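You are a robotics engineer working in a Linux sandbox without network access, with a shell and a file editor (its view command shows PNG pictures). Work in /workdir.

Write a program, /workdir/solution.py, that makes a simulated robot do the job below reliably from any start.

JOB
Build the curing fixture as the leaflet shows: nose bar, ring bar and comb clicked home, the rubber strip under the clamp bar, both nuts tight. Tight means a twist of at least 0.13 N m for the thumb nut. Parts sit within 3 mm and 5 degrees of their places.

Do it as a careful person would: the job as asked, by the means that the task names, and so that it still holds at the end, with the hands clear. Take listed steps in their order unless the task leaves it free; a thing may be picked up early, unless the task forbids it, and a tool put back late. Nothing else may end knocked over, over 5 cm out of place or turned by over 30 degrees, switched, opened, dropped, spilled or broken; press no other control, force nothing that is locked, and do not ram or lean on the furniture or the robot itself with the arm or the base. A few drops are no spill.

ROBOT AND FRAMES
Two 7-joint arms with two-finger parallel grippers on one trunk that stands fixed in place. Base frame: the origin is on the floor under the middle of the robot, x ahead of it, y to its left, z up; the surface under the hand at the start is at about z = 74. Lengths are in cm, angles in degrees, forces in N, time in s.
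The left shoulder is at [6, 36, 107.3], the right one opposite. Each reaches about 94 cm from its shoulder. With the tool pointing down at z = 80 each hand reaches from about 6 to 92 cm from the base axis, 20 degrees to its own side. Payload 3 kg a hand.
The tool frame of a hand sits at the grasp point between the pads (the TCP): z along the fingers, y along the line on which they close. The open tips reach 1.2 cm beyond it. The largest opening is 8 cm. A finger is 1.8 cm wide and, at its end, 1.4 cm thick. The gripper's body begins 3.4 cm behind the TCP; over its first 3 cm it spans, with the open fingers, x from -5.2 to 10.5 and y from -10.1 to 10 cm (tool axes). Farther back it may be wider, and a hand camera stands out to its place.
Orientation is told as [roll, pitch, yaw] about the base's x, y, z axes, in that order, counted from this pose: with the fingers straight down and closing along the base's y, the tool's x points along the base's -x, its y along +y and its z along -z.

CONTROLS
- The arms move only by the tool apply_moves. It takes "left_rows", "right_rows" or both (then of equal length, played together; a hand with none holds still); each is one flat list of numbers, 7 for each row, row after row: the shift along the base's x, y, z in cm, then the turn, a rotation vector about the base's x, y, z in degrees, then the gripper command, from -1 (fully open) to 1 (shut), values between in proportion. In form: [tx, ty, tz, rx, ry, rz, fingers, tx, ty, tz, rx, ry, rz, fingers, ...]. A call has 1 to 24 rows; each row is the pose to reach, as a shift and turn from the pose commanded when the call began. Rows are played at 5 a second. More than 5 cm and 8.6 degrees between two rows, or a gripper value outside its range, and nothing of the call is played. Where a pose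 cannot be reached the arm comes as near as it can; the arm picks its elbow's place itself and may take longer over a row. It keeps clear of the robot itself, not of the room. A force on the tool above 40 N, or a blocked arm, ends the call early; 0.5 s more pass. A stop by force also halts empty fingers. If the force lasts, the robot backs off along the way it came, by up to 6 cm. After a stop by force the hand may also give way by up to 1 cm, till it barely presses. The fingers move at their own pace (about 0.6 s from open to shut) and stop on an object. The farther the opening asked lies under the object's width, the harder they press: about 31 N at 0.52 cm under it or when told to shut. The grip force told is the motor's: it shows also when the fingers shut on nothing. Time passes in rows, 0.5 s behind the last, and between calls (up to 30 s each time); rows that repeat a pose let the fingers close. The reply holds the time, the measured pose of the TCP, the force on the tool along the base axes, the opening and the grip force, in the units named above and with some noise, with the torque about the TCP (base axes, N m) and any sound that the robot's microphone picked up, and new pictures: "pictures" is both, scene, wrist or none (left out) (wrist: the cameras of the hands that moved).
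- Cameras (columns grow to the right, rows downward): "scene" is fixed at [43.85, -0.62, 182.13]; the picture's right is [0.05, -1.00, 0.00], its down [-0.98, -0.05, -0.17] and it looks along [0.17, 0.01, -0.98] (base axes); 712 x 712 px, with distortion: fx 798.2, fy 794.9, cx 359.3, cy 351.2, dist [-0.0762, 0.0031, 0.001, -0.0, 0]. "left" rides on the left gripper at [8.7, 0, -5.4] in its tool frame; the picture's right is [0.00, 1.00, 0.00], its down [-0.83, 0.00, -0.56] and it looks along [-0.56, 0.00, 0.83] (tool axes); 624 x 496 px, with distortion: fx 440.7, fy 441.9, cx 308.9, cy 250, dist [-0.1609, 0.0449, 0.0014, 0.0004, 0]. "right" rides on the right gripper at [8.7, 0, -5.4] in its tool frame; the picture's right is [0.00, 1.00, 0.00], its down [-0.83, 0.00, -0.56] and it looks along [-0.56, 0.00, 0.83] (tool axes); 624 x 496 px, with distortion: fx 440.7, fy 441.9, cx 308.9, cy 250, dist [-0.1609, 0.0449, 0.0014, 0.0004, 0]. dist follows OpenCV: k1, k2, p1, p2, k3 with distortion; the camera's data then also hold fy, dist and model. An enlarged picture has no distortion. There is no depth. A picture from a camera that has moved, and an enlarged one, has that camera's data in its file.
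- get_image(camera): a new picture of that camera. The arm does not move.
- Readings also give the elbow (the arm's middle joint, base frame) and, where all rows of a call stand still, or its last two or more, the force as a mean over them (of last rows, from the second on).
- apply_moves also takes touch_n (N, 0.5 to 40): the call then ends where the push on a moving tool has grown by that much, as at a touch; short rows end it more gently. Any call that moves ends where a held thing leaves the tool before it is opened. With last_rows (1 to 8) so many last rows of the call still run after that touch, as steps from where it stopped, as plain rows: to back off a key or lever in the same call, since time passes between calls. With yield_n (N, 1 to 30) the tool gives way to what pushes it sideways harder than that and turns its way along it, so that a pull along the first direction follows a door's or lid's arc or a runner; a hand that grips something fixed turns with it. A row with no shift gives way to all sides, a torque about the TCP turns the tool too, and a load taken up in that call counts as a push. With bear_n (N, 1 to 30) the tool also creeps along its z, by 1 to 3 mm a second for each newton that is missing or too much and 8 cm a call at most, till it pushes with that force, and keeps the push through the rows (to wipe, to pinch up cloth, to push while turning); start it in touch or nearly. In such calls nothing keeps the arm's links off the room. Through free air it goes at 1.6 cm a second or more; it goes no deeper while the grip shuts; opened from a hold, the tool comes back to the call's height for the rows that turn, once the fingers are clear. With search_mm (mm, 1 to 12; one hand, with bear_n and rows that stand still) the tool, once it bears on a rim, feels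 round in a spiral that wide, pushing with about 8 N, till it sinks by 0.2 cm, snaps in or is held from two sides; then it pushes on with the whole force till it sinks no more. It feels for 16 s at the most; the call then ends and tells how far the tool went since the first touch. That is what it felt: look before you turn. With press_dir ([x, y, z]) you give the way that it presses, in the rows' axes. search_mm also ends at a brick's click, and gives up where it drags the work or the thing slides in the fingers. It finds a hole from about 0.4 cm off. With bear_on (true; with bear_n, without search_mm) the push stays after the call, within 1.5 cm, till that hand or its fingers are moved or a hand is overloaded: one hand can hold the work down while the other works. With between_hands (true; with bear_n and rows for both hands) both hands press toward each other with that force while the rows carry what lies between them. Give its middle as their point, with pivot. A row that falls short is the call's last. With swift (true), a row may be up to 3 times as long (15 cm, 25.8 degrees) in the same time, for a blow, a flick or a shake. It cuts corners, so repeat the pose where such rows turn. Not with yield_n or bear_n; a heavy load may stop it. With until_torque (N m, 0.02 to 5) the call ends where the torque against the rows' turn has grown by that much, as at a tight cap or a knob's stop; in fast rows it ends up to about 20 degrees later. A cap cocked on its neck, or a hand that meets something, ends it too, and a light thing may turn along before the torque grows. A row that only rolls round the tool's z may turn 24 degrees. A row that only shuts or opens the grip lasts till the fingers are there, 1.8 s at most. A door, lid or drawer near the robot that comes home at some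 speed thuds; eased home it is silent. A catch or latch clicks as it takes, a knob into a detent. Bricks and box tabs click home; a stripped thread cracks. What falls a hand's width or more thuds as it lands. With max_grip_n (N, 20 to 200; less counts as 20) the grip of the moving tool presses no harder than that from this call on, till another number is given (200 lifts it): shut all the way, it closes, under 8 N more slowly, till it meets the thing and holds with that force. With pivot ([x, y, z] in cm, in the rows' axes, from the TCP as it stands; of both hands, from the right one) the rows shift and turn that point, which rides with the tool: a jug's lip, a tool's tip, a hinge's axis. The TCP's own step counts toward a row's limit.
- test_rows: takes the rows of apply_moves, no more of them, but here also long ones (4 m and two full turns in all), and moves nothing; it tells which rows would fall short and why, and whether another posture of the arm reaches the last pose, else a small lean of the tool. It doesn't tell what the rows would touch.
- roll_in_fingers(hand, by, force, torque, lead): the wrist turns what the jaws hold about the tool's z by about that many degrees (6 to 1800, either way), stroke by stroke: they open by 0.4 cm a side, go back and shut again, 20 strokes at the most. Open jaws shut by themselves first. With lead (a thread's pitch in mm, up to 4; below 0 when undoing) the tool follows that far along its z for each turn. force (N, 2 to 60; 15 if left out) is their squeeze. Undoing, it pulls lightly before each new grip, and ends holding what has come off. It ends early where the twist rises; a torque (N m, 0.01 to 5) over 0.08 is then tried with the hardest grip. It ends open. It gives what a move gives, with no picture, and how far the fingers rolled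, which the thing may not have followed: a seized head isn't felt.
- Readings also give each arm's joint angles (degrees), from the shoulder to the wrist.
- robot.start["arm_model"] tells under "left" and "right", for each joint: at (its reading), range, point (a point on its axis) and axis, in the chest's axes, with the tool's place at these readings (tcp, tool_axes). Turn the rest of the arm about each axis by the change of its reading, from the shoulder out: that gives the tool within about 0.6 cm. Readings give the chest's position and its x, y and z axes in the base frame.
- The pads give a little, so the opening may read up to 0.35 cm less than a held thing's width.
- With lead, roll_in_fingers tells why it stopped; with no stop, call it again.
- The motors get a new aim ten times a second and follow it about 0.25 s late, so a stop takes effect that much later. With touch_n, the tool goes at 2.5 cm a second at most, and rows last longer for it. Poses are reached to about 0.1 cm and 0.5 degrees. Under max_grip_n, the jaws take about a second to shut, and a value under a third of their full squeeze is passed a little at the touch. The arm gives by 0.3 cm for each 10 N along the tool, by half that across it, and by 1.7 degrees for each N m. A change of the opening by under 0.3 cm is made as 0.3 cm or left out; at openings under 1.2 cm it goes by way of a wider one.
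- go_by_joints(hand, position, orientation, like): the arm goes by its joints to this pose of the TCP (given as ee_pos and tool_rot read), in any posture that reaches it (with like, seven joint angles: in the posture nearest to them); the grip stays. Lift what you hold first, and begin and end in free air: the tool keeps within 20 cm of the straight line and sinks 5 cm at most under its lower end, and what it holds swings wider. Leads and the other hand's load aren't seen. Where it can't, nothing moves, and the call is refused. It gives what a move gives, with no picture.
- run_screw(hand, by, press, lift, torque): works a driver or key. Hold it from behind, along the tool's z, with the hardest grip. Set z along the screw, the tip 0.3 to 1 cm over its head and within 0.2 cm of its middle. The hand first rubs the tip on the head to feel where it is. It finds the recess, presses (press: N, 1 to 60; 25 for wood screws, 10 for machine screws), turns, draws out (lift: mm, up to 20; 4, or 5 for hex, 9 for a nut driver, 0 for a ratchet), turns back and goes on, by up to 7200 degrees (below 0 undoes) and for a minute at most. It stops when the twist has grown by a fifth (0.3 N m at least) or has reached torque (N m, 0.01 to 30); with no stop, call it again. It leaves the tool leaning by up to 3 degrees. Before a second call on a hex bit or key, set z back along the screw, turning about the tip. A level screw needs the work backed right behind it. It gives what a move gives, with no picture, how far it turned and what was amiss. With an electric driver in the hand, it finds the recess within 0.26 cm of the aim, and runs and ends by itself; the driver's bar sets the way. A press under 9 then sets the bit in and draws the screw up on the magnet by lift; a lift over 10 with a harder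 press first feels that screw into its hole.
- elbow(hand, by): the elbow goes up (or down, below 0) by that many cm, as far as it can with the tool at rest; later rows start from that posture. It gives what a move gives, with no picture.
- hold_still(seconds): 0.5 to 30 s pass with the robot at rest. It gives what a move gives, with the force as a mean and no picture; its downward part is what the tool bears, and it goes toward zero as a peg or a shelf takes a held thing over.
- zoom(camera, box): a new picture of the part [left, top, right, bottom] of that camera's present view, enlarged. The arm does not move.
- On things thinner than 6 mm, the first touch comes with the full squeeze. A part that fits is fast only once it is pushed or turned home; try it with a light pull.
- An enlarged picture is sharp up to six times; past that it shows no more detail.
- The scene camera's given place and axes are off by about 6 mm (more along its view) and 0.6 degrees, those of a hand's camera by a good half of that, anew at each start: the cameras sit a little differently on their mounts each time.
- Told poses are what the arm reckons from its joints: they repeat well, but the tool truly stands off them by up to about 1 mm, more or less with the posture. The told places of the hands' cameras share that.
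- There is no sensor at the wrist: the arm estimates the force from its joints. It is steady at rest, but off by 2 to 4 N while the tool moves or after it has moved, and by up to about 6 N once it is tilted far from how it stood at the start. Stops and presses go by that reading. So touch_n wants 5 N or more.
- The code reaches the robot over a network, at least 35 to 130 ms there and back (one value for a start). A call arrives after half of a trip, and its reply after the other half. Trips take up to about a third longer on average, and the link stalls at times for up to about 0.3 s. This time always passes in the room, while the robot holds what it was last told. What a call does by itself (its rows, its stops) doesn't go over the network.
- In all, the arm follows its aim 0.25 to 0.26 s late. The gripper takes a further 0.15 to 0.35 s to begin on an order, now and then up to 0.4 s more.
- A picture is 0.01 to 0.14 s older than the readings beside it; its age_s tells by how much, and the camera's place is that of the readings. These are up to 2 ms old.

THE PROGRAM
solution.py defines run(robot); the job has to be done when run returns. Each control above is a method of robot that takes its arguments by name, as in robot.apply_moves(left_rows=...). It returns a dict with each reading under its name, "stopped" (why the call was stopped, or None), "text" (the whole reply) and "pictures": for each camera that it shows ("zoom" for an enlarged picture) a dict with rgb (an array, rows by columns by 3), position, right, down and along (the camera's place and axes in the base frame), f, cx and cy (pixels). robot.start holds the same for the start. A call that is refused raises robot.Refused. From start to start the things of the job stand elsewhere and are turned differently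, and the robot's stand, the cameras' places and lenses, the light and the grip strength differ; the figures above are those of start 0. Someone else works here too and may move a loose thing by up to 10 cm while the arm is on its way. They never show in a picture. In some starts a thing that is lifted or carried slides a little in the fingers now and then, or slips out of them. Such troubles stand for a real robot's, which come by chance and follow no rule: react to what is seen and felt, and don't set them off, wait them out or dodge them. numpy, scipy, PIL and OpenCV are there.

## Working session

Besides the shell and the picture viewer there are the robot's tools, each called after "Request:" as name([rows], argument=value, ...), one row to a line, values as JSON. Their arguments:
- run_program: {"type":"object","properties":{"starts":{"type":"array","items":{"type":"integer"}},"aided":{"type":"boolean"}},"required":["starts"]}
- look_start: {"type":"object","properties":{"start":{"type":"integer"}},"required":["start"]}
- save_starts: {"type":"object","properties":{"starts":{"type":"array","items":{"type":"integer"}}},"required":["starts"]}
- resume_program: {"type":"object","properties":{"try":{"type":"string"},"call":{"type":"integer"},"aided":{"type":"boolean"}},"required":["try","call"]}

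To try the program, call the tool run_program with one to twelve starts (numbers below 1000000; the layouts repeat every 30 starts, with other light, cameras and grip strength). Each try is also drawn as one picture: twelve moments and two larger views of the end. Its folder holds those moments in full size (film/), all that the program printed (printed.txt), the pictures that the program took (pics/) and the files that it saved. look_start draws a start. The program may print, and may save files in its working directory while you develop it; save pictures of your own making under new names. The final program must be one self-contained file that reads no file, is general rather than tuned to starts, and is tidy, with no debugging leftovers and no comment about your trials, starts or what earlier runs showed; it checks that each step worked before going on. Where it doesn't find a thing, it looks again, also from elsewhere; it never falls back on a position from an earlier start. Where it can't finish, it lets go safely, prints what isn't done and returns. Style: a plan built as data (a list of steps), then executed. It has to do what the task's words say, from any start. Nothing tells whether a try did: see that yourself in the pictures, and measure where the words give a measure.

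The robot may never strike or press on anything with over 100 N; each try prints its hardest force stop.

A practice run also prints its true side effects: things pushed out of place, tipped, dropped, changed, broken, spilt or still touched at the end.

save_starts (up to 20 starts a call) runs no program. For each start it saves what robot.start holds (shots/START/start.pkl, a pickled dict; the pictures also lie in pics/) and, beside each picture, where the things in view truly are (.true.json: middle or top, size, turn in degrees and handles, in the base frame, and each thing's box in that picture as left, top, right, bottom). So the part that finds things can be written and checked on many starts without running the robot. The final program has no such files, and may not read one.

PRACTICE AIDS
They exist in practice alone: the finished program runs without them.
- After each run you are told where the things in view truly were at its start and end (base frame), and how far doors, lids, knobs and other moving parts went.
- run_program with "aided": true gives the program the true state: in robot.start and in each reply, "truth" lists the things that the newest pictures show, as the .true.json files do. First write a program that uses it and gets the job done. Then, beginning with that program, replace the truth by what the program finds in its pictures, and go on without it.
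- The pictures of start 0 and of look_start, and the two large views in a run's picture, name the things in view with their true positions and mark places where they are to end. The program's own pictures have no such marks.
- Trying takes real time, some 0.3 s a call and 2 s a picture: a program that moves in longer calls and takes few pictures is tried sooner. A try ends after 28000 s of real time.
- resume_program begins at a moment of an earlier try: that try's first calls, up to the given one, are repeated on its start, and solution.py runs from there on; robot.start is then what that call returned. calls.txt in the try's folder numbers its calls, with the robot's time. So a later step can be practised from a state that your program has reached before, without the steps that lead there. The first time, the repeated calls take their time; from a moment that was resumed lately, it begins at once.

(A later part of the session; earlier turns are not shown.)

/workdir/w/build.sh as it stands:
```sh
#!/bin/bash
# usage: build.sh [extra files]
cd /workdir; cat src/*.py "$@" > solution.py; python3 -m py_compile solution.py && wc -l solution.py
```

```bash
cd /workdir && cat src/e_arms.py src/f_place.py
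```

```text
# ---------------------------------------------------------------- the arms

HANDS = ("left", "right")
SIDE = {"left": 1, "right": -1}
TIPS = 1.2              # the finger tips reach this far beyond the TCP
HALF_FINGER = 0.9       # half a finger's width
CAMERA = shift(8.7, 0, -5.4) @ turn(y=-34.25) @ turn(z=90)
HAND_POINTS = np.vstack([box_points((-2.5, -10.2, -10.8), (2.5, 10.2, -3.4), 1.0),
                         box_points((-5.2, -3.0, -8.0), (-2.5, 3.0, -4.4), 1.0),
                         box_points((2.5, -2.8, -8.2), (11.0, 2.8, -4.8), 1.0),
                         box_points((-6.0, -6.0, -33.0), (6.0, 6.0, -11.0), 3.0)])


def other(hand):
    return "left" if hand == "right" else "right"


def shoulder(hand):
    return np.array([6.0, 36.0 * SIDE[hand], 107.3])


def bearing(hand, point):
    """Direction from the shoulder to the point, seen from above."""
    x, y = (np.asarray(point)[:2] - shoulder(hand)[:2])
    return np.degrees(np.arctan2(y, x))


def easy_yaw(hand, point):
    """The tool's yaw there with the last joint in the middle of its range."""
    return bearing(hand, point) - 45 * SIDE[hand]


def swivel(hand, tool):
    """How far the last joint stands from the middle of its range."""
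    _, _, z, w = Rotation.from_matrix((tool @ DOWN)[:3, :3]).as_quat()
    return wrap(np.degrees(2 * np.arctan2(z, w)) - easy_yaw(hand, tool[:3, 3]))


def stretch(hand, tool):
    """Distance from the shoulder to the wrist."""
    way = shoulder(hand) - carry(tool, (0, 0, -20.7))
    return np.linalg.norm(way - 8.8 * unit(way - (way @ tool[:3, 2]) * tool[:3, 2]))


def comfortable(hand, tool):
    return stretch(hand, tool) < 70.3 and abs(swivel(hand, tool)) < 140


def leaning(lean):
    """The tool leaning toward its camera's side by this angle, with the tips' lowest edge at height 0."""
    return shift(z=HALF_FINGER * abs(np.sin(np.radians(lean)))) @ turn(y=-lean) @ DOWN @ shift(z=-TIPS)


def viewpoint(point, yaw, pitch, distance):
    """The tool's pose with its camera aimed at the point."""
    camera = turn(z=yaw) @ turn(y=pitch) @ DOWN @ CAMERA
    camera[:3, 3] = np.array(point) - distance * camera[:3, 2]
    return camera @ inverse(CAMERA)


def between(a, b, step, angle):
    """Poses from a (left out) to b, no farther apart than `step` cm and `angle` degrees."""
    distance, swing = difference(a, b)
    count = max(1, int(np.ceil(max(distance / step, swing / angle))))
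    vector = rotation_vector(inverse(a) @ b)
    return [shift(*(b - a)[:3, 3] * k / count) @ a @ turn(*vector * k / count) for k in range(1, count + 1)]


def sweep(hand, a, b):
    """Poses from a to b that turn the way round that the wrist can go."""
    yaws = [easy_yaw(hand, pose[:3, 3]) + swivel(hand, pose) for pose in (a, b)]
    tilts = [turn(z=-yaw) @ shift(*-pose[:3, 3]) @ pose for yaw, pose in zip(yaws, (a, b))]
    tilt = rotation_vector(inverse(tilts[0]) @ tilts[1])
    count = int(max(difference(a, b)[0] / 3.2, np.hypot(yaws[1] - yaws[0], np.linalg.norm(tilt)) / 6.5)) + 1
    return [shift(*(a + t * (b - a))[:3, 3]) @ turn(z=yaws[0] + t * (yaws[1] - yaws[0])) @ tilts[0] @ turn(*t * tilt)
            for t in np.linspace(0, 1, count + 1)]


def finger_solids(tool, opening):
    solids = []
    for s in (-1, 1):
        solids.append((tool @ shift(0, s * (opening / 2 + 0.68), 0.25), np.array([0.95, 0.7, 0.95])))
        solids.append((tool @ shift(0, s * (opening / 2 + 1.4), -2.0), np.array([1.15, 1.15, 1.4])))
    return solids


def outline(opening, load=None):
    """Points all over a hand and its load, in the tool's frame."""
    solids = finger_solids(np.eye(4), opening) + ([(load.pose, load.size / 2)] if load else [])
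    return np.vstack([HAND_POINTS] + [carry(pose, box_points(-half, half, 0.45)) for pose, half in solids])


def headroom(heights, points, tool):
    """How far the tool could sink before one of its points meets something."""
    placed = carry(tool, points)
    return np.min(placed[:, 2] - heights[cells(placed)])


class Arms:
    """The robot's controls, in terms of poses."""

    def __init__(self, robot):
        self.robot = robot
        self.reading = robot.start
        self.aim = {hand: self.pose(hand) for hand in HANDS}
        self.asked = dict.fromkeys(HANDS, 8.0)          # opening of the fingers
        self.mount = dict.fromkeys(HANDS, np.eye(4))    # correction of the told camera place
        self.load = dict.fromkeys(HANDS)                # a Thing, with its pose in the tool's frame
        self.dropped = []                               # Things, with the poses that they were last held at
        self.latched = 0                                # clicks heard, less catches heard to let go

    def pose(self, hand):
        pose = shift(*self.reading[f"{hand}_ee_pos"])
        pose[:3, :3] = Rotation.from_euler("xyz", self.reading[f"{hand}_tool_rot"], degrees=True).as_matrix()
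        return pose @ DOWN

    def opening(self, hand):
        return self.reading[f"{hand}_width"]

    def push(self, hand):
        """The upward force on the tool."""
        return self.reading[f"{hand}_force"][2]

    def torque(self, hand):
        """The torque on the tool about the vertical."""
        return self.reading[f"{hand}_wrist_torque"][2]

    def call(self, control, **arguments):
        reply = getattr(self.robot, control)(**arguments)
        if "left_ee_pos" in reply:
            self.reading = reply
        heard = str(reply.get("heard"))
        self.latched = max(0, self.latched + heard.count("snap") - heard.count("pop"))
        return reply

    def rows(self, hand, poses):
        start = self.aim[hand]
        fingers = np.clip(1 - self.asked[hand] / 4, -1, 1)
        return {f"{hand}_rows": [float(v) for pose in poses
                                 for v in (*(pose - start)[:3, 3], *rotation_vector(pose @ inverse(start)), fingers)]}

    def reaches(self, hand, poses):
        picks = np.unique(np.linspace(0, len(poses) - 1, 24).round().astype(int))
        return "fall short" not in self.call("test_rows", **self.rows(hand, [poses[k] for k in picks]))["text"]

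    def play(self, hand, poses, **options):
        """One call; afterwards the aim is where the arm was sent, or where it stopped."""
        reply = self.call("apply_moves", **self.rows(hand, poses), **options)
        distance, angle = difference(poses[-1], self.pose(hand))
        astray = reply["stopped"] or "bear_n" in options or distance > 0.25 or angle > 1.0
        self.aim[hand] = self.pose(hand) if astray else poses[-1]
        if self.load[hand] and self.opening(hand) < 0.4:
            self.dropped.append(self.unload(hand))
            raise Trouble(f"the {self.dropped[-1].kind.name} slipped out of the {hand} hand")
        if reply["stopped"] and not options:
            raise Trouble(f"the {hand} arm was stopped: {reply['stopped']}")
        return reply

    def move(self, hand, *targets, step=3.5, **options):
        """Straight from target to target; tells whether one of the options ended it early."""
        poses = [self.aim[hand]]
        for target in targets:
            poses += between(poses[-1], target, step, 7.0)
        return any(self.play(hand, poses[k:k + 24], **options)["stopped"] for k in range(1, len(poses), 24))

    def rise(self, hand, height):
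        self.move(hand, shift(z=height) @ self.aim[hand], step=2.0)

    def settle(self, hand, target):
        """Goes to the target and takes out what the arm's friction leaves over."""
        self.move(hand, target, step=1.0)
        for _ in range(2):
            distance, angle = difference(self.pose(hand), target)
            if distance < 0.05 and angle < 0.35:
                return
            self.aim[hand] = self.pose(hand)
            self.move(hand, target)
        if difference(self.pose(hand), target)[0] > 0.3:
            raise Trouble(f"the {hand} hand does not get to its place")

    def descend(self, hand, target):
        """Goes down to a target where nothing should be in the way."""
        if self.move(hand, target, step=0.5, touch_n=9):
            raise Trouble(f"the {hand} hand met something on its way down")

    def set_fingers(self, hand, opening):
        self.asked[hand] = opening
        self.play(hand, [self.aim[hand]] * 3)

    def grip(self, hand, width, under=0.4):
        self.set_fingers(hand, 0)
        if not max(0.5, width - under) < self.opening(hand) < width + under / 2:
            raise Trouble(f"the {hand} hand shut to {self.opening(hand)} cm on a part of {width:.1f} cm")

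    def unload(self, hand):
        """What was held, with its pose in the base frame."""
        thing, self.load[hand] = self.load[hand], None
        thing.pose = self.pose(hand) @ thing.pose
        return thing

    def release(self, hand, play):
        thing = self.unload(hand)
        self.set_fingers(hand, self.opening(hand) + play)
        return thing

    def spin(self, hand, **arguments):
        """Rolls what lies between the fingers, then lifts the hand and turns the wrist back the way it came."""
        before = self.reading[f"{hand}_joint angles"][6]
        reply = self.call("roll_in_fingers", hand=hand, **arguments)
        self.aim[hand], self.asked[hand] = self.pose(hand), self.opening(hand)
        self.rise(hand, 3)
        wound = SIDE[hand] * (self.reading[f"{hand}_joint angles"][6] - before)
        self.move(hand, *(self.aim[hand] @ turn(z=wound * share) for share in (0.5, 1)))
        return reply

    def lift_elbow(self, hand):
        """Brings an elbow that has drifted to the side back up over the arm."""
        for _ in range(2):
            tool = self.pose(hand)
            across = turn(z=bearing(hand, carry(tool, (0, 0, -20.7))))[:3, 1]
            if tool[2, 2] < -0.7 and abs(across @ (self.reading[f"{hand}_elbow"] - shoulder(hand))) > 6:
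                self.call("elbow", hand=hand, by=20)

    def free_hand(self, point):
        """The hand to look at a point with: the nearer one, unless it is full and the other will do."""
        hand = "left" if point[1] > 0 else "right"
        return other(hand) if self.load[hand] and abs(point[1]) < 16 and point[0] < 66 else hand

    def load_solids(self, hand):
        load = self.load[hand]
        return [(self.pose(hand) @ load.pose, load.size / 2 + 0.08)] if load else []

    def look(self, hand, points=None, past_load=False):
        """A picture from the hand's camera, enlarged round the points if there are any."""
        if points is None:
            picture = self.call("get_image", camera=hand)["pictures"][hand]
        else:
            whole = View(self.robot.start["pictures"][hand], self.mount[hand])
            whole.pose = self.pose(hand) @ CAMERA @ self.mount[hand]
            pixels = np.clip(whole.project(points), 0, whole.size)
            middle = (pixels.min(0) + pixels.max(0)) / 2
            half = np.maximum(np.ptp(pixels, axis=0) / 2, 55)
            box = np.clip([middle - half, middle + half], 0, whole.size).ravel()
            picture = self.call("zoom", camera=hand, box=[int(v) for v in box])["pictures"]["zoom"]
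        hiding = finger_solids(self.pose(hand), self.opening(hand)) + (self.load_solids(hand) if past_load else [])
        return View(picture, self.mount[hand], hiding)


# ---------------------------------------------------------------- getting about and looking

PARKED = {hand: shift(58, 37 * SIDE[hand], 104) @ DOWN for hand in HANDS}
LOOKOUTS = ((50, 22), (78, 30), (78, 8), (50, 0), (50, -24), (78, -34), (78, -10))
MORE_LOOKOUTS = ((64, -14), (66, -36), (52, -36), (48, -12), (48, 12), (52, 38), (66, 38), (64, 14))
CLEARANCE = 1.6         # of a travelling hand over what it passes
GOOD_FIT = 0.5          # share of a shape's edges that a picture has to show


class Workplace:
    """Moves the hands over the bench and keeps track of what lies on it."""

    def __init__(self, robot):
        self.arms = Arms(robot)
        self.bench = Bench()

    def route(self, hand, goal):
        """Poses from over the hand to over the goal that clear all things; round the leaflet if need be."""
        arms = self.arms
        heights = widened(self.bench.heights(), 1.8)
        points = outline(max(arms.asked[hand], arms.opening(hand)), arms.load[hand])
        ends = [arms.aim[hand], goal]
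        drawn_back = [shift(x=min(0, 54 - pose[0, 3])) @ pose for pose in ends]
        routes = []
        for detour, stops in ((0, ends), (3, [ends[0], *drawn_back, ends[1]])):
            poses = [pose for a, b in zip(stops, stops[1:]) for pose in sweep(hand, a, b)]
            floor = max(pose[2, 3] - headroom(heights, points, pose) for pose in poses) + CLEARANCE
            cost = max(floor, min(pose[2, 3] for pose in ends)) + detour
            routes.append((cost, [at_height(pose, max(pose[2, 3], floor)) for pose in poses]))
        return min(routes, key=lambda route: route[0])[1]

    def travel(self, hand, goal, alone=True):
        arms = self.arms
        if alone:
            self.park(other(hand))
        poses = self.route(hand, goal)
        for stage in (poses[:1], poses, [goal]):
            if len(stage) > 1 or difference(arms.aim[hand], stage[0])[0] > 0.05:
                arms.move(hand, *stage)
        arms.lift_elbow(hand)
        distance, angle = difference(arms.pose(hand), goal)
        if distance > 1.0 or angle > 4:
            raise Trouble(f"the {hand} hand does not get where it was sent")

    def park(self, hand):
        if difference(self.arms.aim[hand], PARKED[hand])[0] > 1.5:
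            self.travel(hand, PARKED[hand], alone=False)

    def look_over(self, x, y):
        """Studies the bench round this point from high up."""
        x, y = np.clip(x, 48, 80), np.clip(y, -36, 38)
        arms, hand = self.arms, self.arms.free_hand((x, y))
        self.travel(hand, viewpoint((x, y, BENCH), 0, np.interp(x, (50, 78), (20, 5)), 44))
        self.bench.study(arms.look(hand, past_load=True), hand, lambda points: arms.look(hand, points, past_load=True))

    def trace(self, kind, x, y):
        """Looks at the things round this point from three sides, for a part that lies on or against others."""
        arms, plate, point = self.arms, self.plate(), np.array([x, y, BENCH + 2])
        heights, points = widened(self.bench.heights(), 1.8), outline(8.0)
        posts = {hand: [tool for swing in range(-120, 121, 20)
                        if comfortable(hand, tool := viewpoint(point, easy_yaw(hand, point) + swing, 0, 27))
                        and headroom(heights, points, tool) > CLEARANCE] for hand in HANDS}
        hand = max(HANDS, key=lambda hand: len(posts[hand]) + SIDE[hand] * y / 10)
        if len(posts[hand]) < 3:
            return
        views, arms.asked[hand] = [], 8.0
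        for k in (0, len(posts[hand]) // 2, -1):
            self.travel(hand, posts[hand][k])
            views.append(arms.look(hand, corners(shift(*point), np.array([11, 11, 2]))))
        plate.pose = fit_pose(views, plate.shape, plate.pose, [0.2, 0.2, 0, 0, 0, 1], reaches=(0.25, 0.15, 0.08))
        self.bench.trace(views, kind, x, y)

    def survey(self):
        for place in LOOKOUTS:
            self.look_over(*place)
        for kind in KINDS:
            self.locate(kind)

    def searches(self, kind):
        """The ways to look for a thing, each (action, arguments): first where it was last, then all over."""
        last = [thing.pose[:2, 3] for thing in self.bench.of_kind(kind) if not thing.sure]
        yield from ((self.look_over, place) for place in last)
        if kind is not PLATE:
            yield from ((self.trace, (kind, *place)) for place in last + [self.plate().pose[:2, 3]])
        yield from ((self.look_over, place) for place in MORE_LOOKOUTS + LOOKOUTS)
        if kind is not PLATE:
            yield from ((self.trace, (kind, *thing.pose[:2, 3])) for thing in self.bench.things())

    def locate(self, kind):
        """All loose things of this kind, fallen ones first."""
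        bench, searches = self.bench, self.searches(kind)
        count = kind.count - sum(seat.kind is kind for seat in bench.mounted)
        while len(found := [thing for thing in bench.of_kind(kind) if thing.sure]) < count:
            action, arguments = next(searches, (None, ()))
            if not action:
                raise Trouble(f"the {kind.name} is nowhere to be seen")
            action(*arguments)
        bench.parts = [part for part in bench.parts if part.sure or part.kind is not kind]
        return sorted(found, key=lambda thing: not thing.fallen)

    def plate(self):
        return self.locate(PLATE)[0]

    def sight(self, view, thing, span, blockers=()):
        """Corrects the pose of a thing on the bench from a close view."""
        pose, thing.score = fit_resting(view, thing, span, blockers)
        thing.sure = thing.score > GOOD_FIT
        if not thing.sure:
            raise Trouble(f"the {thing.kind.name} is not where it was")
        thing.pose = pose

    def sight_plate(self, hand, view):
        """The plate's exact pose in a close view."""
        plate, blockers = self.bench.plate, self.arms.load_solids(hand)
        self.sight(view, plate, 0.75, blockers)
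        for seat in plate.mounted:
            blockers += seat.kind.shape.placed_solids(plate.pose @ seat.pose(seat.foot), 0.04)
        exact = fit_pose([view], PLATE.shape, plate.pose, [1, 1, 0.05, 0.1, 0.1, 3], blockers, (0.12, 0.08, 0.05))
        plate.pose = level(exact, plate.resting_height)
        return exact

    def calibrate(self, hand):
        """Finds how the hand's camera truly sits, from views of the plate from all round."""
        arms, plate = self.arms, self.plate()
        views, seen = [], []
        for swing, pitch, aside in ((85, 0, 0), (0, 20, 7), (0, 20, -7), (-85, 0, 0)):
            middle = plate.pose[:3, 3]
            posts = [viewpoint(middle, easy_yaw(hand, middle) + swing * share, pitch, 23) @ shift(y=aside)
                     for share in (1, 0.75, 0.5, 0.25)]
            self.travel(hand, next((post for post in posts if comfortable(hand, post)), posts[-1]))
            view = arms.look(hand, corners(plate.pose, plate.size / 2 + 1.5))
            pose = fit_plate(view, plate, 2.1)
            plate.sure = support([view], plate.shape, pose) > GOOD_FIT
            if not plate.sure:
                raise Trouble("the plate is not where it was")
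            views.append(view)
            seen.append(inverse(view.told) @ pose)
        plate.pose, arms.mount[hand] = fit_mount(views, seen, plate)
```

```bash
cd /workdir && cat src/g_handle.py
```

```text
# ---------------------------------------------------------------- handling loose things

WORK_SITE = np.array([47.0, 0.0])   # where both hands work at ease
LOOK_HEIGHT = 8.5                   # of the hand over its grip, for a close look
LEANS = (0, 15, -15, -28, -40)      # of the tool, toward its camera
FINGER_ROOM = 1.4                   # by which the fingers open wider than a thing


def grip_pose(thing, yaw=0, lean=0):
    """The tool's pose in the frame of the thing that it takes."""
    height = (0.25 if thing.roll or thing.fallen else thing.kind.grip_height) - thing.size[2] / 2
    return shift(0, POCKET_Y * (thing.kind is PLATE), height) @ turn(z=yaw) @ leaning(lean)


def grips(thing):
    """The ways to take a thing, each (cost, pose of the tool).

    A nut on its rim is taken with a steep lean, so that leaning the other way stands it up.
    """
    yaws = range(0, 360, 20) if thing.round else (90, 270) if thing.on_rim else (0, 180)
    places = (0,) if thing.kind in (NUT, PLATE) else (0, -1.5, 1.5, -2.8, 2.8, -3.6, 3.6)
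    depth = thing.size[2] / 2 - carry(grip_pose(thing), (0, 0, TIPS))[2]
    raises = (0,) if thing.kind is PLATE else np.arange(0, depth - 0.27, 0.25)
    for yaw, along, lean, higher in itertools.product(yaws, places, LEANS, raises):
        cost = 10 - abs(lean + 13) / 3 if thing.on_rim else 10 * bool(along or lean) + abs(along) + abs(lean) / 6
        spot = thing.pose @ shift(along)
        yield cost + 8 * higher, level(spot, spot[2, 3] + higher) @ grip_pose(thing, yaw, lean)


def pushes(thing, side):
    """The ways to set the shut fingers behind a thing, to push it toward this side of its own; each (cost, tool)."""
    depth = thing.size[0] if thing.round else np.abs(turn(z=side)[:3, 0]) @ thing.size
    back = thing.pose @ turn(z=side) @ shift(x=-depth / 2, z=-0.5 if thing.kind is PLATE else -0.25)
    back, hand_points = level(back, max(back[2, 3], BENCH + 0.2)), outline(0.0)
    for yaw, lean in itertools.product(range(0, 360, 15), (*LEANS, 25)):
        tool = turn(z=yaw) @ leaning(lean)
        points = carry(tool, hand_points)
        yield abs(wrap(yaw, 90)) / 12 + abs(lean) / 8, back @ shift(x=-0.55 - points[points[:, 2] < 1.5, 0].max()) @ tool


def strain(hand, tool):
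    return abs(swivel(hand, tool)) / 60 + max(0.0, stretch(hand, tool) - 55) / 5


def free(heights, points, tool, needed=0.1):
    """Whether the hand can come down to this pose."""
    return all(headroom(heights, points, tool @ shift(z=-back)) > needed for back in (0, 3, LOOK_HEIGHT))


def fit_across(view, load, pose, reaches):
    """The pose of a held thing, corrected at its height only."""
    return fit_pose([view], load.shape, pose, [0.5, 0.1, 0, 0, 0, not load.round], reaches=reaches)


def fit_freely(view, load, pose):
    return fit_pose([view], load.shape, pose, [0.3, 0.03, 0.3, 0.5, 2, 0.3 * (not load.round)], reaches=(0.08, 0.05, 0.05))


def held_squarely(load):
    return load.sure and abs(load.pose[0, 3]) < 0.7 and load.pose[2, 2] < -0.9985


class Handler(Workplace):
    """Picks things up, turns them over and puts them down."""

    def __init__(self, robot):
        super().__init__(robot)
        self.site = shift(*WORK_SITE)   # where the plate is to stand
        self.failed = []                # poses of the tool at which a grip or a push came to nothing

    def holder(self):
        return next((hand for hand in HANDS if self.arms.load[hand]), None)

    def cheapest(self, options, fits, hands=HANDS):
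        """Of the options, each (cost, tool), the cheapest that fits and is within reach, as (hand, tool)."""
        ranked = [(cost + 6 * sum(np.abs(tool - pose).max() < 0.3 for pose in self.failed) + strain(hand, tool), hand, tool)
                  for cost, tool in options if fits(tool) for hand in hands if comfortable(hand, tool)]
        return min(ranked, key=lambda option: option[0])[1:] if ranked else None

    def choose_grip(self, thing, others):
        """The hand, the tool's pose and the opening to take a thing with; a tight fit only where no other will do."""
        surroundings = self.bench.surroundings()
        for margin, opening in ((0.45, thing.width + FINGER_ROOM), (0.1, thing.width + 0.8)):
            heights, points = stacked(surroundings, others, margin), np.vstack([outline(opening), outline(thing.width)])
            if choice := self.cheapest(grips(thing), lambda tool: free(heights, points, tool)):
                return *choice, opening
        return None

    def approach(self, thing, hand, tool, opening):
        """Has a close look at the thing and goes down to the tool's pose beside it; gives that in the thing's frame."""
        arms = self.arms
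        if thing.round and not thing.fallen:
            thing.pose = shift(*thing.pose[:3, 3]) @ turn(z=heading(tool @ DOWN))
        grip = inverse(thing.pose) @ tool
        arms.asked[hand] = 8.0
        self.travel(hand, tool @ shift(z=-LOOK_HEIGHT))
        if not thing.fallen:
            view = arms.look(hand, corners(thing.pose, thing.size / 2 + 1.6))
            self.sight(view, thing, 1.2)
            rivals = [Thing(COMB, thing.pose, roll) for roll in COMB.rolls if thing.kind is COMB and roll != thing.roll]
            rival = identify(view, [replace(rival, pose=level(rival.pose, rival.resting_height)) for rival in rivals])
            if rival and rival.score > thing.score:
                self.bench.note(rival)
                raise Trouble("the comb lies otherwise than it seemed from afar")
        thing.sure = False
        arms.asked[hand] = opening
        arms.move(hand, thing.pose @ grip @ shift(z=-3), step=1.5)
        arms.descend(hand, thing.pose @ grip)
        arms.settle(hand, thing.pose @ grip)
        return grip

    def pick(self, *things):
        """Lifts the first of the things that the fingers get at, or else makes room at the first."""
        for thing in things:
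            if choice := self.choose_grip(thing, self.bench.others(thing)):
                hand, tool, _ = choice
                self.failed.append(tool)
                self.take(hand, thing, self.approach(thing, *choice))
                self.failed.pop()
                self.bench.remove(thing)
                return self.arms.rise(hand, 2.5)
        self.make_room(things[0])

    def take(self, hand, thing, grip):
        """Shuts the fingers, which centre the thing, and notes how it sits between them."""
        arms = self.arms
        arms.grip(hand, thing.width, 1.2 if thing.fallen else 0.4)
        tool = arms.pose(hand)
        pose = at_height(tool @ inverse(grip), thing.pose[2, 3])
        load = arms.load[hand] = Thing(thing.kind, inverse(tool) @ pose, thing.roll, mounted=thing.mounted, sure=False)
        if thing.fallen or thing.on_rim:
            return
        view = arms.look(hand)
        pose = fit_across(view, load, pose, (0.25, 0.15, 0.08, 0.05))
        seen = fit_freely(view, load, pose)
        load.pose, load.in_view = inverse(tool) @ pose, (inverse(view.pose) @ pose, inverse(view.pose) @ seen)
        load.sure = support([view], load.shape, seen) > GOOD_FIT
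        if load.kind.striped and load.roll % 180 == 0:
            load.roll = 0 if stripe_contrast(view, load.size, seen) > 0.015 else 180

    def sight_load(self, hand, view):
        """Corrects the pose of the load from a view; raises where it has slid too far in the fingers."""
        load, tool = self.arms.load[hand], self.arms.pose(hand)
        pose, first_seen = (view.pose @ pose for pose in load.in_view)
        sunk = search_pose(view, load.shape, first_seen @ shift(z=-0.4), grid(z=(0.4, 0.03)), 0.03)
        fits = [fit_freely(view, load, start) for start in (first_seen, sunk)]
        stayed, slid = (support([view], load.shape, fit) for fit in fits)
        seen = fits[int(slid > stayed + 0.05)]
        if np.any(np.abs(offset(first_seen, seen)[::2]) > (0.1, 0.15, 1.5)):
            pose = seen @ inverse(first_seen) @ pose
        load.pose = inverse(tool) @ fit_across(view, load, pose, (0.08, 0.05))
        load.sure = max(stayed, slid) > GOOD_FIT
        if not held_squarely(load):
            raise Trouble(f"the {load.kind.name} has slid in the fingers")

    def free_spot(self, hand, keep_free):
        """A pose of the tool that sets its load down flat in the open, where either hand can take it again."""
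        arms = self.arms
        load = arms.load[hand]
        room, from_tall = (field[::8, ::8] for field in self.bench.room(self.bench.things()))
        spots = GROUND[::8, ::8, :2]
        from_plate = np.linalg.norm(spots - keep_free, axis=2)
        cost = (np.linalg.norm(spots - arms.aim[hand][:2, 3], axis=2) / 10 + np.linalg.norm(spots - WORK_SITE, axis=2) / 5
                + 2 * np.maximum(0, 18 - from_plate) + np.maximum(0, 16 - from_tall) + 3 * np.maximum(0, 7 - room))
        cost[(room < load.size[0] / 2 + 0.8) | (from_plate < 15)] = np.inf
        upright = load.pose @ turn(x=90 * load.on_rim)
        lean = max(range(-44, 19), key=lambda lean: abs((leaning(lean) @ upright)[2, 2]))
        heights, points = self.bench.heights(), outline(arms.opening(hand) + FINGER_ROOM, load)
        lowest = carry(leaning(lean), points)[:, 2].min()
        best = [index for index in zip(*np.unravel_index(np.argsort(cost, axis=None)[:40], cost.shape)) if cost[index] < np.inf]
        options = [(cost[index], shift(*spots[index], BENCH - lowest) @ turn(z=yaw) @ leaning(lean))
                   for index in best for yaw in range(0, 360, 30)]
        choice = self.cheapest(options, lambda tool: free(heights, points, tool, -0.05), [hand])
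        if not choice:
            raise Trouble(f"there is no free spot for the {load.kind.name}")
        return choice[1]

    def put_down(self, hand, tool):
        """Lowers the load toward this pose of the tool till it touches the bench, and lets go."""
        arms = self.arms
        self.travel(hand, shift(z=2.5) @ tool)
        arms.move(hand, shift(z=-0.15) @ tool, step=0.3, touch_n=8)
        thing = arms.release(hand, FINGER_ROOM)
        thing.pose, thing.sure = level(thing.pose, thing.resting_height), thing.sure and thing.pose[2, 2] > 0.99
        self.bench.note(thing)
        arms.rise(hand, 4)

    def put_aside(self, hand, keep_free=None):
        keep_free = self.plate().pose[:2, 3] if keep_free is None else keep_free
        self.put_down(hand, self.free_spot(hand, keep_free))

    def open_pushes(self, pushed):
        """The pushes on a thing that run into nothing, best first; each (the way it goes, hand, tool)."""
        bench, points = self.bench, outline(0.0)
        around = stacked(bench.surroundings(), bench.others(pushed), 0.3)
        heights = stacked(around, [pushed], 0.3)
        foot = BENCH + 2 if pushed.kind is PLATE else corners(pushed.pose, pushed.size / 2)[:, 2].min()
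        blocked = bench.unsafe() | (around > foot + 0.3)
        options = []
        for side in range(0, 360, 30 if pushed.round else 90):
            starts = [start for start in pushes(pushed, side) if free(heights, points, start[1])]
            for slant, length in itertools.product((0,) if pushed.round else (0, -25, 25), (3, 6, 10)):
                way = length * turn(z=heading(pushed.pose @ turn(z=side)) + slant)[:3, 0]
                cost = (3 * (side % 180 == 0 and not pushed.round) + abs(slant) / 10 + abs(length - 6) / 2
                        + np.linalg.norm(pushed.pose[:2, 3] + way[:2] - WORK_SITE) / 4)
                options.append((cost, way, starts))
        for _, way, starts in sorted(options, key=lambda option: option[0]):
            path = [shift(*way * share) for share in np.linspace(0, 1.1, 8)]
            overlaps = [np.sum(blocked & footprint(step @ pushed.pose, pushed.size / 2)) for step in path]
            if max(overlaps) < overlaps[0] + 5:
                if choice := self.cheapest(starts, lambda tool: all(headroom(around, points, step @ tool) > 0.1 for step in path)):
                    yield way, *choice

    def choose_push(self, thing):
        """A push on the thing or a neighbour after which it can be gripped, as (what is pushed, way, hand, tool)."""
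        near = sorted(self.bench.things(), key=lambda each: apart(each.pose, thing.pose))
        for pushed in (each for each in near if apart(each.pose, thing.pose) < 14):
            for way, hand, tool in self.open_pushes(pushed):
                moved = replace(pushed, pose=shift(*way) @ pushed.pose)
                others = [moved if each is pushed else each for each in self.bench.others(thing)]
                if self.choose_grip(moved if pushed is thing else thing, others):
                    return pushed, way, hand, tool
        raise Trouble(f"the fingers do not get at the {thing.kind.name}")

    def make_room(self, thing):
        """Pushes a thing that cannot be gripped where it lies, or its neighbour, into the open with the finger tips."""
        arms = self.arms
        try:
            pushed, way, hand, tool = self.choose_push(thing)
            self.failed.append(tool)
            self.approach(pushed, hand, tool, 0.0)
            start = arms.aim[hand]
            arms.move(hand, shift(*way + 0.55 * unit(way)) @ start, step=0.5, touch_n=12)
            pushed.pose = shift(*(arms.aim[hand] - start)[:3, 3] - 0.55 * unit(way)) @ pushed.pose
            arms.move(hand, shift(*-0.5 * unit(way)) @ arms.aim[hand])
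            arms.rise(hand, 5)
        finally:
            thing.sure = False

    def searches(self, kind):
        """When all looking has failed, the plate is pushed aside: the part may have slid under it."""
        yield from super().searches(kind)
        if kind is not PLATE:
            place = self.plate().pose[:2, 3]
            yield self.make_room, [Thing(kind, shift(*place, BENCH + kind.size[2] / 2), fallen=True)]
            yield self.look_over, place
            yield self.trace, (kind, *place)

    def roll_over(self, hand):
        """Turns the load a quarter about its length: the other hand takes its end, rolls, and gives it back."""
        arms, helper, side = self.arms, other(hand), SIDE[hand]
        load = arms.load[hand]
        self.travel(hand, shift(47, self.plate().pose[1, 3] + 20 * side, 92.5) @ turn(z=-90 * side) @ DOWN)
        self.sight_load(hand, arms.look(hand))
        middle = carry(arms.pose(hand), load.pose[:3, 3])
        end = shift(*middle) @ shift(y=-side * (load.size[0] / 2 - 0.4)) @ turn(x=90 * side) @ DOWN
        arms.asked[helper] = load.size[2] + 1.9
        elbow_in = shift(56, -26 * side, 92) @ DOWN     # by way of this pose the helper's elbow does not swing out
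        self.travel(helper, elbow_in, alone=False)
        self.travel(helper, end @ shift(z=-8), alone=False)
        try:
            arms.move(helper, end @ shift(z=-3))
            arms.descend(helper, end)
            arms.settle(helper, end)
            arms.grip(helper, load.size[2])
            part = arms.release(hand, 2.3)
            quarter = 90 if part.roll < 0 else -90
            rolled = end @ turn(z=quarter * np.sign(part.pose[:3, 0] @ end[:3, 2]))
            part.roll = int(wrap(part.roll + quarter))
            arms.load[helper] = Thing(part.kind, inverse(rolled) @ part.pose, part.roll, sure=False)
            arms.move(helper, rolled)
            view = arms.look(hand)
            hiding = finger_solids(arms.pose(helper), arms.opening(helper))
            part.pose = fit_pose([view], part.shape, part.pose, [0.2, 0.2, 0.2, 1, 1, 1], hiding)
            part.pose = level(part.pose, part.pose[2, 3])
            grip = grip_pose(part, 0 if part.pose[:3, 0] @ arms.aim[hand][:3, 0] < 0 else 180)
            arms.settle(hand, part.pose @ grip)
            self.take(hand, part, grip)
            arms.load[helper] = None
        finally:
            if not arms.load[helper]:
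                arms.set_fingers(helper, 3.5)
            arms.move(helper, arms.aim[helper] @ shift(z=-9), end @ shift(z=-9))
            self.travel(helper, elbow_in, alone=False)

    def fetch(self, kind):
        """Ends with one hand holding a part of this kind upright by its middle, and tells which."""
        for _ in range(12):
            hand = self.holder()
            load = hand and self.arms.load[hand]
            if not load:
                self.pick(*self.locate(kind))
            elif load.kind is not kind or not held_squarely(load):
                self.put_aside(hand)
            elif load.roll:
                self.roll_over(hand)
            else:
                return hand
        raise Trouble(f"the {kind.name} cannot be got into a good grip")

    def choose_site(self):
        """Where the plate should stand, and the parts that lie in its way there."""
        plate, parts = self.bench.plate, self.bench.parts
        room, from_tall = self.bench.room([])
        spots = GROUND[..., :2]
        farther = np.max([np.linalg.norm(spots - shoulder(hand)[:2], axis=2) for hand in HANDS], axis=0)
        outside = np.maximum(0, np.abs(spots - (50, 0)) - (8, 12)).sum(2) + np.maximum(0, farther - 62)
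        cost = (np.linalg.norm(spots - WORK_SITE, axis=2) / 4 + 5 * outside
                + 3 * np.maximum(0, 19 - from_tall) + 10 * np.maximum(0, 9.5 - room))
        body = np.ones(np.int32(plate.size[:2] / CELL) | 1, np.uint8)
        gaps = [distance_to(cv2.dilate(footprint(part.pose, part.size / 2).astype(np.uint8), body) > 0) for part in parts]
        for gap in gaps:
            cost += 6 * (gap < 3) + np.maximum(0, 7 - gap) / 3
        best = np.unravel_index(cost.argmin(), cost.shape)
        site = shift(*spots[best], plate.resting_height)
        return site, [part for part, gap in zip(parts, gaps) if gap[best] < 3]

    def place_plate(self):
        """Stands the plate square before the robot, where both hands get at it from all sides."""
        for _ in range(16):
            hand = self.holder()
            load = hand and self.arms.load[hand]
            if not load:
                for kind in KINDS:
                    self.locate(kind)
                plate = self.plate()
                self.site, in_the_way = self.choose_site()
                if apart(plate.pose, self.site) < 3 and abs(wrap(heading(plate.pose), 180)) < 20:
                    return
                self.pick(*in_the_way or [plate])
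            elif load.kind is PLATE:
                tools = [self.site @ turn(z=yaw) @ inverse(load.pose) for yaw in (0, 180)]
                self.put_down(hand, min(tools, key=lambda tool: strain(hand, tool)))
            else:
                self.put_aside(hand, self.site[:2, 3])
        raise Trouble("the plate cannot be brought to a free place")
```

```bash
cd /workdir && cat src/h_job.py; cat w/chaos.py; w/build.sh w/dev.py
```

```text
# ---------------------------------------------------------------- the job

CLICK_FORCE = 33.0      # the most that a part is pressed with
TIGHT_TORQUE = 0.22     # well over what the job asks, and under what the fingers can pass on
ATTEMPTS = 8


class Job(Handler):
    """The steps of the leaflet."""

    def over_seat(self, seat, foot, grip, hands=HANDS):
        """The hand, and the tool's pose on the plate, for a part at this height over its seat."""
        plate = self.plate()
        if seat.kind is NUT:
            toward_middle = np.degrees(np.arctan2(seat.y, seat.x))
            yaws = [toward_middle + swing for swing in (0, -30, 30, -60, 60, -90, 90)]
        else:
            yaws = [0, 180]
        options = [(k / 4 * (seat.kind is NUT), hand, plate.pose @ seat.pose(foot) @ turn(z=yaw) @ grip)
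                   for hand in hands for k, yaw in enumerate(yaws)]
        _, hand, tool = min(options, key=lambda option: option[0] + strain(*option[1:]))
        return hand, inverse(plate.pose) @ tool

    def mount(self, seat):
        """Lays a part at its seat, as often as it takes till it is seen to sit there."""
        bench = self.bench
        for _ in range(6):
            if seat in bench.mounted:
                return
            place = self.plate().pose @ seat.pose(seat.laid)
            near = [part for part in bench.of_kind(seat.kind) if apart(part.pose, place) < 4 and not part.fallen]
            if near and not self.holder() and self.sits(seat):
                bench.remove(near[0])
                bench.mounted.append(seat)
            else:
                self.lay(seat)
        if seat not in bench.mounted:
            raise Trouble(f"the {seat.kind.name} does not sit at its place")

    def doubt(self, seat, why):
        """Counts a part as loose again: the next attempt looks at a nut anew, and lays any other part anew."""
        stuck = seat.kind is not NUT
        self.bench.mounted.remove(seat)
        self.bench.note(Thing(seat.kind, self.plate().pose @ seat.pose(seat.laid), sure=stuck, fallen=stuck))
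        raise Trouble(f"the {seat.kind.name} {why}")

    def lay(self, seat):
        """Lays a part onto its pins or studs, or into its pocket."""
        arms = self.arms
        hand = self.fetch(seat.kind)
        load = arms.load[hand]
        _, tool = self.over_seat(seat, seat.laid, inverse(load.pose), [hand])
        part, mouth = tool @ load.pose, seat.mouth - seat.laid
        self.travel(hand, self.plate().pose @ shift(z=mouth + 0.9) @ tool)
        for _ in range(2):
            view = arms.look(hand)
            self.sight_load(hand, view)
            goal = self.sight_plate(hand, view) @ part @ inverse(load.pose)
            arms.settle(hand, shift(z=mouth + 0.25) @ goal)
        self.lower(hand, goal, mouth)
        arms.rise(hand, 0.025 * max(0, arms.push(hand)) + seat.drop)
        self.bench.note(replace(arms.release(hand, 0.38), sure=False))
        arms.rise(hand, 3)

    def lower(self, hand, goal, mouth):
        """Lets the load sink to the goal under a light push, feeling for the way in if it sits on the rim."""
        arms, searched = self.arms, False
        for _ in range(6):
            before = arms.pose(hand)[2, 3] - goal[2, 3]
            arms.play(hand, [arms.aim[hand]] * int(5 + 4 * before), bear_n=10)
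            left = arms.pose(hand)[2, 3] - goal[2, 3]
            if left > min(0.25, mouth / 2) and before - left < 0.1 and not searched:
                arms.play(hand, [arms.aim[hand]] * 3, bear_n=10, search_mm=3)
                left, searched = arms.pose(hand)[2, 3] - goal[2, 3], True
            if left < min(0.25, mouth / 2):
                return
        arms.load[hand].sure = False
        raise Trouble(f"the {arms.load[hand].kind.name} does not go in")

    def sight_seat(self, hand, seat):
        """Looks at a seat; gives the plate's pose and the height of its part's foot, or None if none sits there."""
        view, shape = self.arms.look(hand), seat.kind.shape
        plate = self.sight_plate(hand, view)
        expected = plate @ seat.pose((seat.foot + seat.laid) / 2)
        if seat.kind is NUT:
            start, spread = search_pose(view, shape, expected, grid(z=(0.4, 0.04)), 0.05), [0.01, 0.01, 0.3, 0.1, 0.1, 0]
        else:
            start, spread = expected, [0.1, 0.1, 0.1, 0.5, 1, 1]
        seen = fit_pose([view], shape, start, spread, reaches=(0.12, 0.08, 0.05))
        miss, foot = offset(expected, seen), (inverse(plate) @ seen)[2, 3] - seat.kind.size[2] / 2
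        in_place = np.abs(miss[:2]).max() < 0.25 and seat.foot - 0.2 < foot < seat.laid + 0.2 and np.abs(miss[3:]).max() < 3
        return plate, foot if in_place and support([view], shape, seen) > 0.65 else None

    def sits(self, seat):
        """Whether a part is seen to sit at its seat, from above or else from aside."""
        lower_hand = min(HANDS, key=lambda hand: apart(self.arms.aim[hand], self.plate().pose))
        for swing in (0, 40):
            hand, tool = self.over_seat(seat, seat.laid, shift(z=6) @ turn(z=swing) @ DOWN, [lower_hand])
            self.arms.asked[hand] = 8.0
            self.travel(hand, self.plate().pose @ tool)
            if self.sight_seat(hand, seat)[1] is not None:
                return True
        return False

    def click(self, seat):
        """Presses this part home, and the earlier ones again where a catch was heard to let go."""
        self.mount(seat)
        due = CLICK_SEATS[:CLICK_SEATS.index(seat) + 1]
        for each in due[min(self.arms.latched, len(due) - 1):] + due:
            if self.arms.latched < len(due):
                self.press(each)
        if self.arms.latched < len(due):
            self.doubt(seat, "has not clicked")

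    def press(self, seat):
        """Presses on a part with the shut fingers, harder by degrees, till it is heard to snap in."""
        arms = self.arms
        hand, tool = self.over_seat(seat, seat.foot, shift(z=seat.kind.size[2] / 2) @ leaning(0))
        self.travel(hand, self.plate().pose @ shift(z=4) @ tool)
        top = self.sight_plate(hand, arms.look(hand)) @ tool
        arms.asked[hand], latched = 0.0, arms.latched
        arms.move(hand, shift(z=1.2) @ top, step=0.7)
        arms.move(hand, shift(z=-0.5) @ top, step=0.3)
        for _ in range(14):
            if arms.latched > latched or arms.push(hand) > CLICK_FORCE:
                break
            arms.rise(hand, -0.12)
        arms.rise(hand, 4)

    def run_down(self, seat):
        """Spins a nut down its stud till it nearly bears on the clamp bar."""
        arms = self.arms
        self.mount(seat)
        for _ in range(6):
            hand, tool = self.over_seat(seat, seat.foot, grip_pose(Thing(NUT, np.eye(4))))
            arms.asked[hand] = 8.0
            self.travel(hand, self.plate().pose @ shift(z=4) @ tool)
            plate, foot = self.sight_seat(hand, seat)
            if foot is None:
                self.doubt(seat, "is not on its stud")
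            if foot < seat.foot + 0.04:
                return
            tool = plate @ shift(z=foot - seat.foot) @ tool
            arms.asked[hand] = NUT.size[1] + 0.9
            arms.move(hand, shift(z=2) @ tool, step=0.7)
            arms.descend(hand, tool)
            arms.settle(hand, tool)
            turns = min((foot - seat.foot) / THREAD_PITCH, 5)
            reply = arms.spin(hand, by=360 * turns, force=15, torque=0.1, lead=10 * THREAD_PITCH)
            if foot - reply["fingers rolled"] / 360 * THREAD_PITCH < seat.foot + (0.1 if reply["stopped"] else 0.02):
                return
        raise Trouble("the thumb nut does not run down")

    def tighten(self, seat):
        """One hand holds the plate down by the nose bar while the other twists the nut."""
        arms, plate = self.arms, self.plate()
        nut = seat.pose(seat.foot)
        rest = shift(-0.7 * seat.x, NOSE_SEAT.y, NOSE_SEAT.foot + NOSE_BAR.size[2])
        yaw = np.degrees(np.arctan2(*(rest - nut)[1::-1, 3]))
        grip = nut @ grip_pose(Thing(NUT, np.eye(4)), yaw)
        press = rest @ turn(z=yaw + 180) @ leaning(30)
        hand = "left" if (plate.pose @ (nut - rest))[1, 3] > 0 else "right"
        helper = other(hand)
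        arms.asked[hand], arms.asked[helper] = 8.0, 0.0
        self.travel(hand, plate.pose @ shift(z=4) @ grip)
        self.travel(helper, plate.pose @ shift(z=4) @ press, alone=False)
        try:
            pose = self.sight_plate(hand, arms.look(hand))
            arms.move(helper, pose @ shift(z=0.3) @ press, step=1.0)
            arms.play(helper, [arms.aim[helper]] * 6, bear_n=12, bear_on=True, press_dir=[0, 0, -1])
            pose = self.sight_plate(hand, arms.look(hand))
            arms.asked[hand] = NUT.size[1] + 0.9
            arms.move(hand, pose @ shift(z=2) @ grip, step=0.7)
            arms.descend(hand, pose @ grip)
            self.twist(hand, pose @ grip @ turn(z=-20))
        finally:
            arms.set_fingers(hand, NUT.size[1] + 0.9)
            arms.rise(hand, 5)
            arms.rise(helper, 5)
            self.park(helper)

    def twist(self, hand, start):
        """Stroke by stroke, till the nut has twice been felt to withstand the full twist at rest."""
        arms, slack, withstood = self.arms, [], 0
        for _ in range(24):
            arms.settle(hand, start)
            slack.append(arms.torque(hand))
            arms.grip(hand, NUT.size[1])
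            if arms.play(hand, [start @ turn(z=angle) for angle in range(2, 42, 2)], until_torque=TIGHT_TORQUE)["stopped"]:
                for _ in range(4):
                    arms.play(hand, [arms.aim[hand] @ turn(z=1.5)] * 3)
                    if arms.torque(hand) - np.mean(slack) > TIGHT_TORQUE:
                        withstood += 1
                        break
            if withstood == 2:
                return
            arms.set_fingers(hand, NUT.size[1] + 0.9)
        raise Trouble("the thumb nut does not get tight")

    def clear_hands(self):
        for hand in HANDS:
            self.park(hand)

    def recover(self):
        """Lets go of what is not meant to be held, lifts the hands and doubts the plate's place."""
        arms = self.arms
        while arms.dropped:
            lost = arms.dropped.pop()
            self.bench.note(replace(lost, pose=level(lost.pose, lost.resting_height), sure=False))
        for hand in HANDS:
            if not arms.load[hand] and arms.asked[hand] < arms.opening(hand) - 0.3:
                arms.set_fingers(hand, arms.opening(hand) + 0.6)
            arms.aim[hand] = arms.pose(hand)
            if arms.aim[hand][2, 3] < BENCH + 10:
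                arms.rise(hand, 5)
        for hand in sorted(HANDS, key=lambda hand: arms.aim[hand][2, 2], reverse=True):
            self.park(hand)
        if self.bench.plate:
            self.bench.plate.sure = False

    def carry_out(self, action, arguments):
        """Tries a step till it has worked; gives the last trouble if it has not."""
        trouble = None
        for _ in range(ATTEMPTS):
            try:
                if trouble:
                    self.recover()
                action(self, *arguments)
                return None
            except (Trouble, self.arms.robot.Refused) as error:
                trouble = error
                print(f"  {trouble}")
        return trouble

    def leave_safely(self):
        self.recover()
        while hand := self.holder():
            self.put_down(hand, self.free_spot(hand, self.site[:2, 3]))
        self.clear_hands()


PLAN = [
    ("find the plate and the parts", Job.survey),
    ("stand the plate where both hands reach it", Job.place_plate),
    ("check the left camera against the plate", Job.calibrate, "left"),
    ("check the right camera against the plate", Job.calibrate, "right"),
    ("lay the nose bar on its pins", Job.mount, NOSE_SEAT),
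    ("click the nose bar home", Job.click, NOSE_SEAT),
    ("lay the ring bar on its pins", Job.mount, RING_SEAT),
    ("click the ring bar home", Job.click, RING_SEAT),
    ("stand the comb in its pocket", Job.mount, COMB_SEAT),
    ("click the comb home", Job.click, COMB_SEAT),
    ("lay the rubber strip over the studs", Job.mount, STRIP_SEAT),
    ("lay the clamp bar on the strip", Job.mount, CLAMP_SEAT),
    ("set the first nut on its stud", Job.mount, NUT_SEATS[0]),
    ("run the first nut down", Job.run_down, NUT_SEATS[0]),
    ("set the second nut on its stud", Job.mount, NUT_SEATS[1]),
    ("run the second nut down", Job.run_down, NUT_SEATS[1]),
    ("tighten the first nut", Job.tighten, NUT_SEATS[0]),
    ("tighten the second nut", Job.tighten, NUT_SEATS[1]),
    ("try the first nut again", Job.tighten, NUT_SEATS[0]),
    ("make sure that all catches still hold", Job.click, COMB_SEAT),
    ("take the hands clear", Job.clear_hands),
]


def run(robot):
    job = Job(robot)
    for number, (name, action, *arguments) in enumerate(PLAN):
        print(name)
        trouble = job.carry_out(action, arguments)
        if trouble:
            job.carry_out(Job.leave_safely, ())
            print(f"Stopped: {trouble}. Not done: " + "; ".join(step[0] for step in PLAN[number:]))
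            return
    print("The fixture is built.")

# ---- development only: lets loads fall on purpose
_rng=[None]; _drops={}; _travel=Workplace.travel
def _chaos(self,hand,goal,alone=True):
    a=self.arms; l=a.load[hand]
    if _rng[0] is None: _rng[0]=np.random.default_rng(int(a.robot.start['left_ee_pos'][0]*100)+SEED)
    R=_rng[0]
    if l and l.kind is not PLATE and self.bench.plate and apart(goal,self.bench.plate.pose)<9 and goal[2,3]<86 and _drops.get(l.kind,0)<l.kind.count and R.random()<CHANCE:
        _drops[l.kind]=_drops.get(l.kind,0)+1
        poses=self.route(hand,goal); back=R.choice([0,0,1,2,4,6])*R.uniform(.7,1.3)
        way=unit((poses[0]-goal)[:3,3]*[1,1,0])
        g=goal if back==0 else shift(*way*back)@poses[-1]
        _travel(self,hand,g,alone); print(' CHAOS drops',l.kind.name,'back',round(back,1),xyh(inverse(self.bench.plate.pose)@g))
        a.load[hand]=None; a.set_fingers(hand,a.opening(hand)+0.6); a.load[hand]=l; a.set_fingers(hand,0)
    _travel(self,hand,goal,alone)
Workplace.travel=_chaos
SEED,CHANCE=0,1.0
1958 solution.py
```

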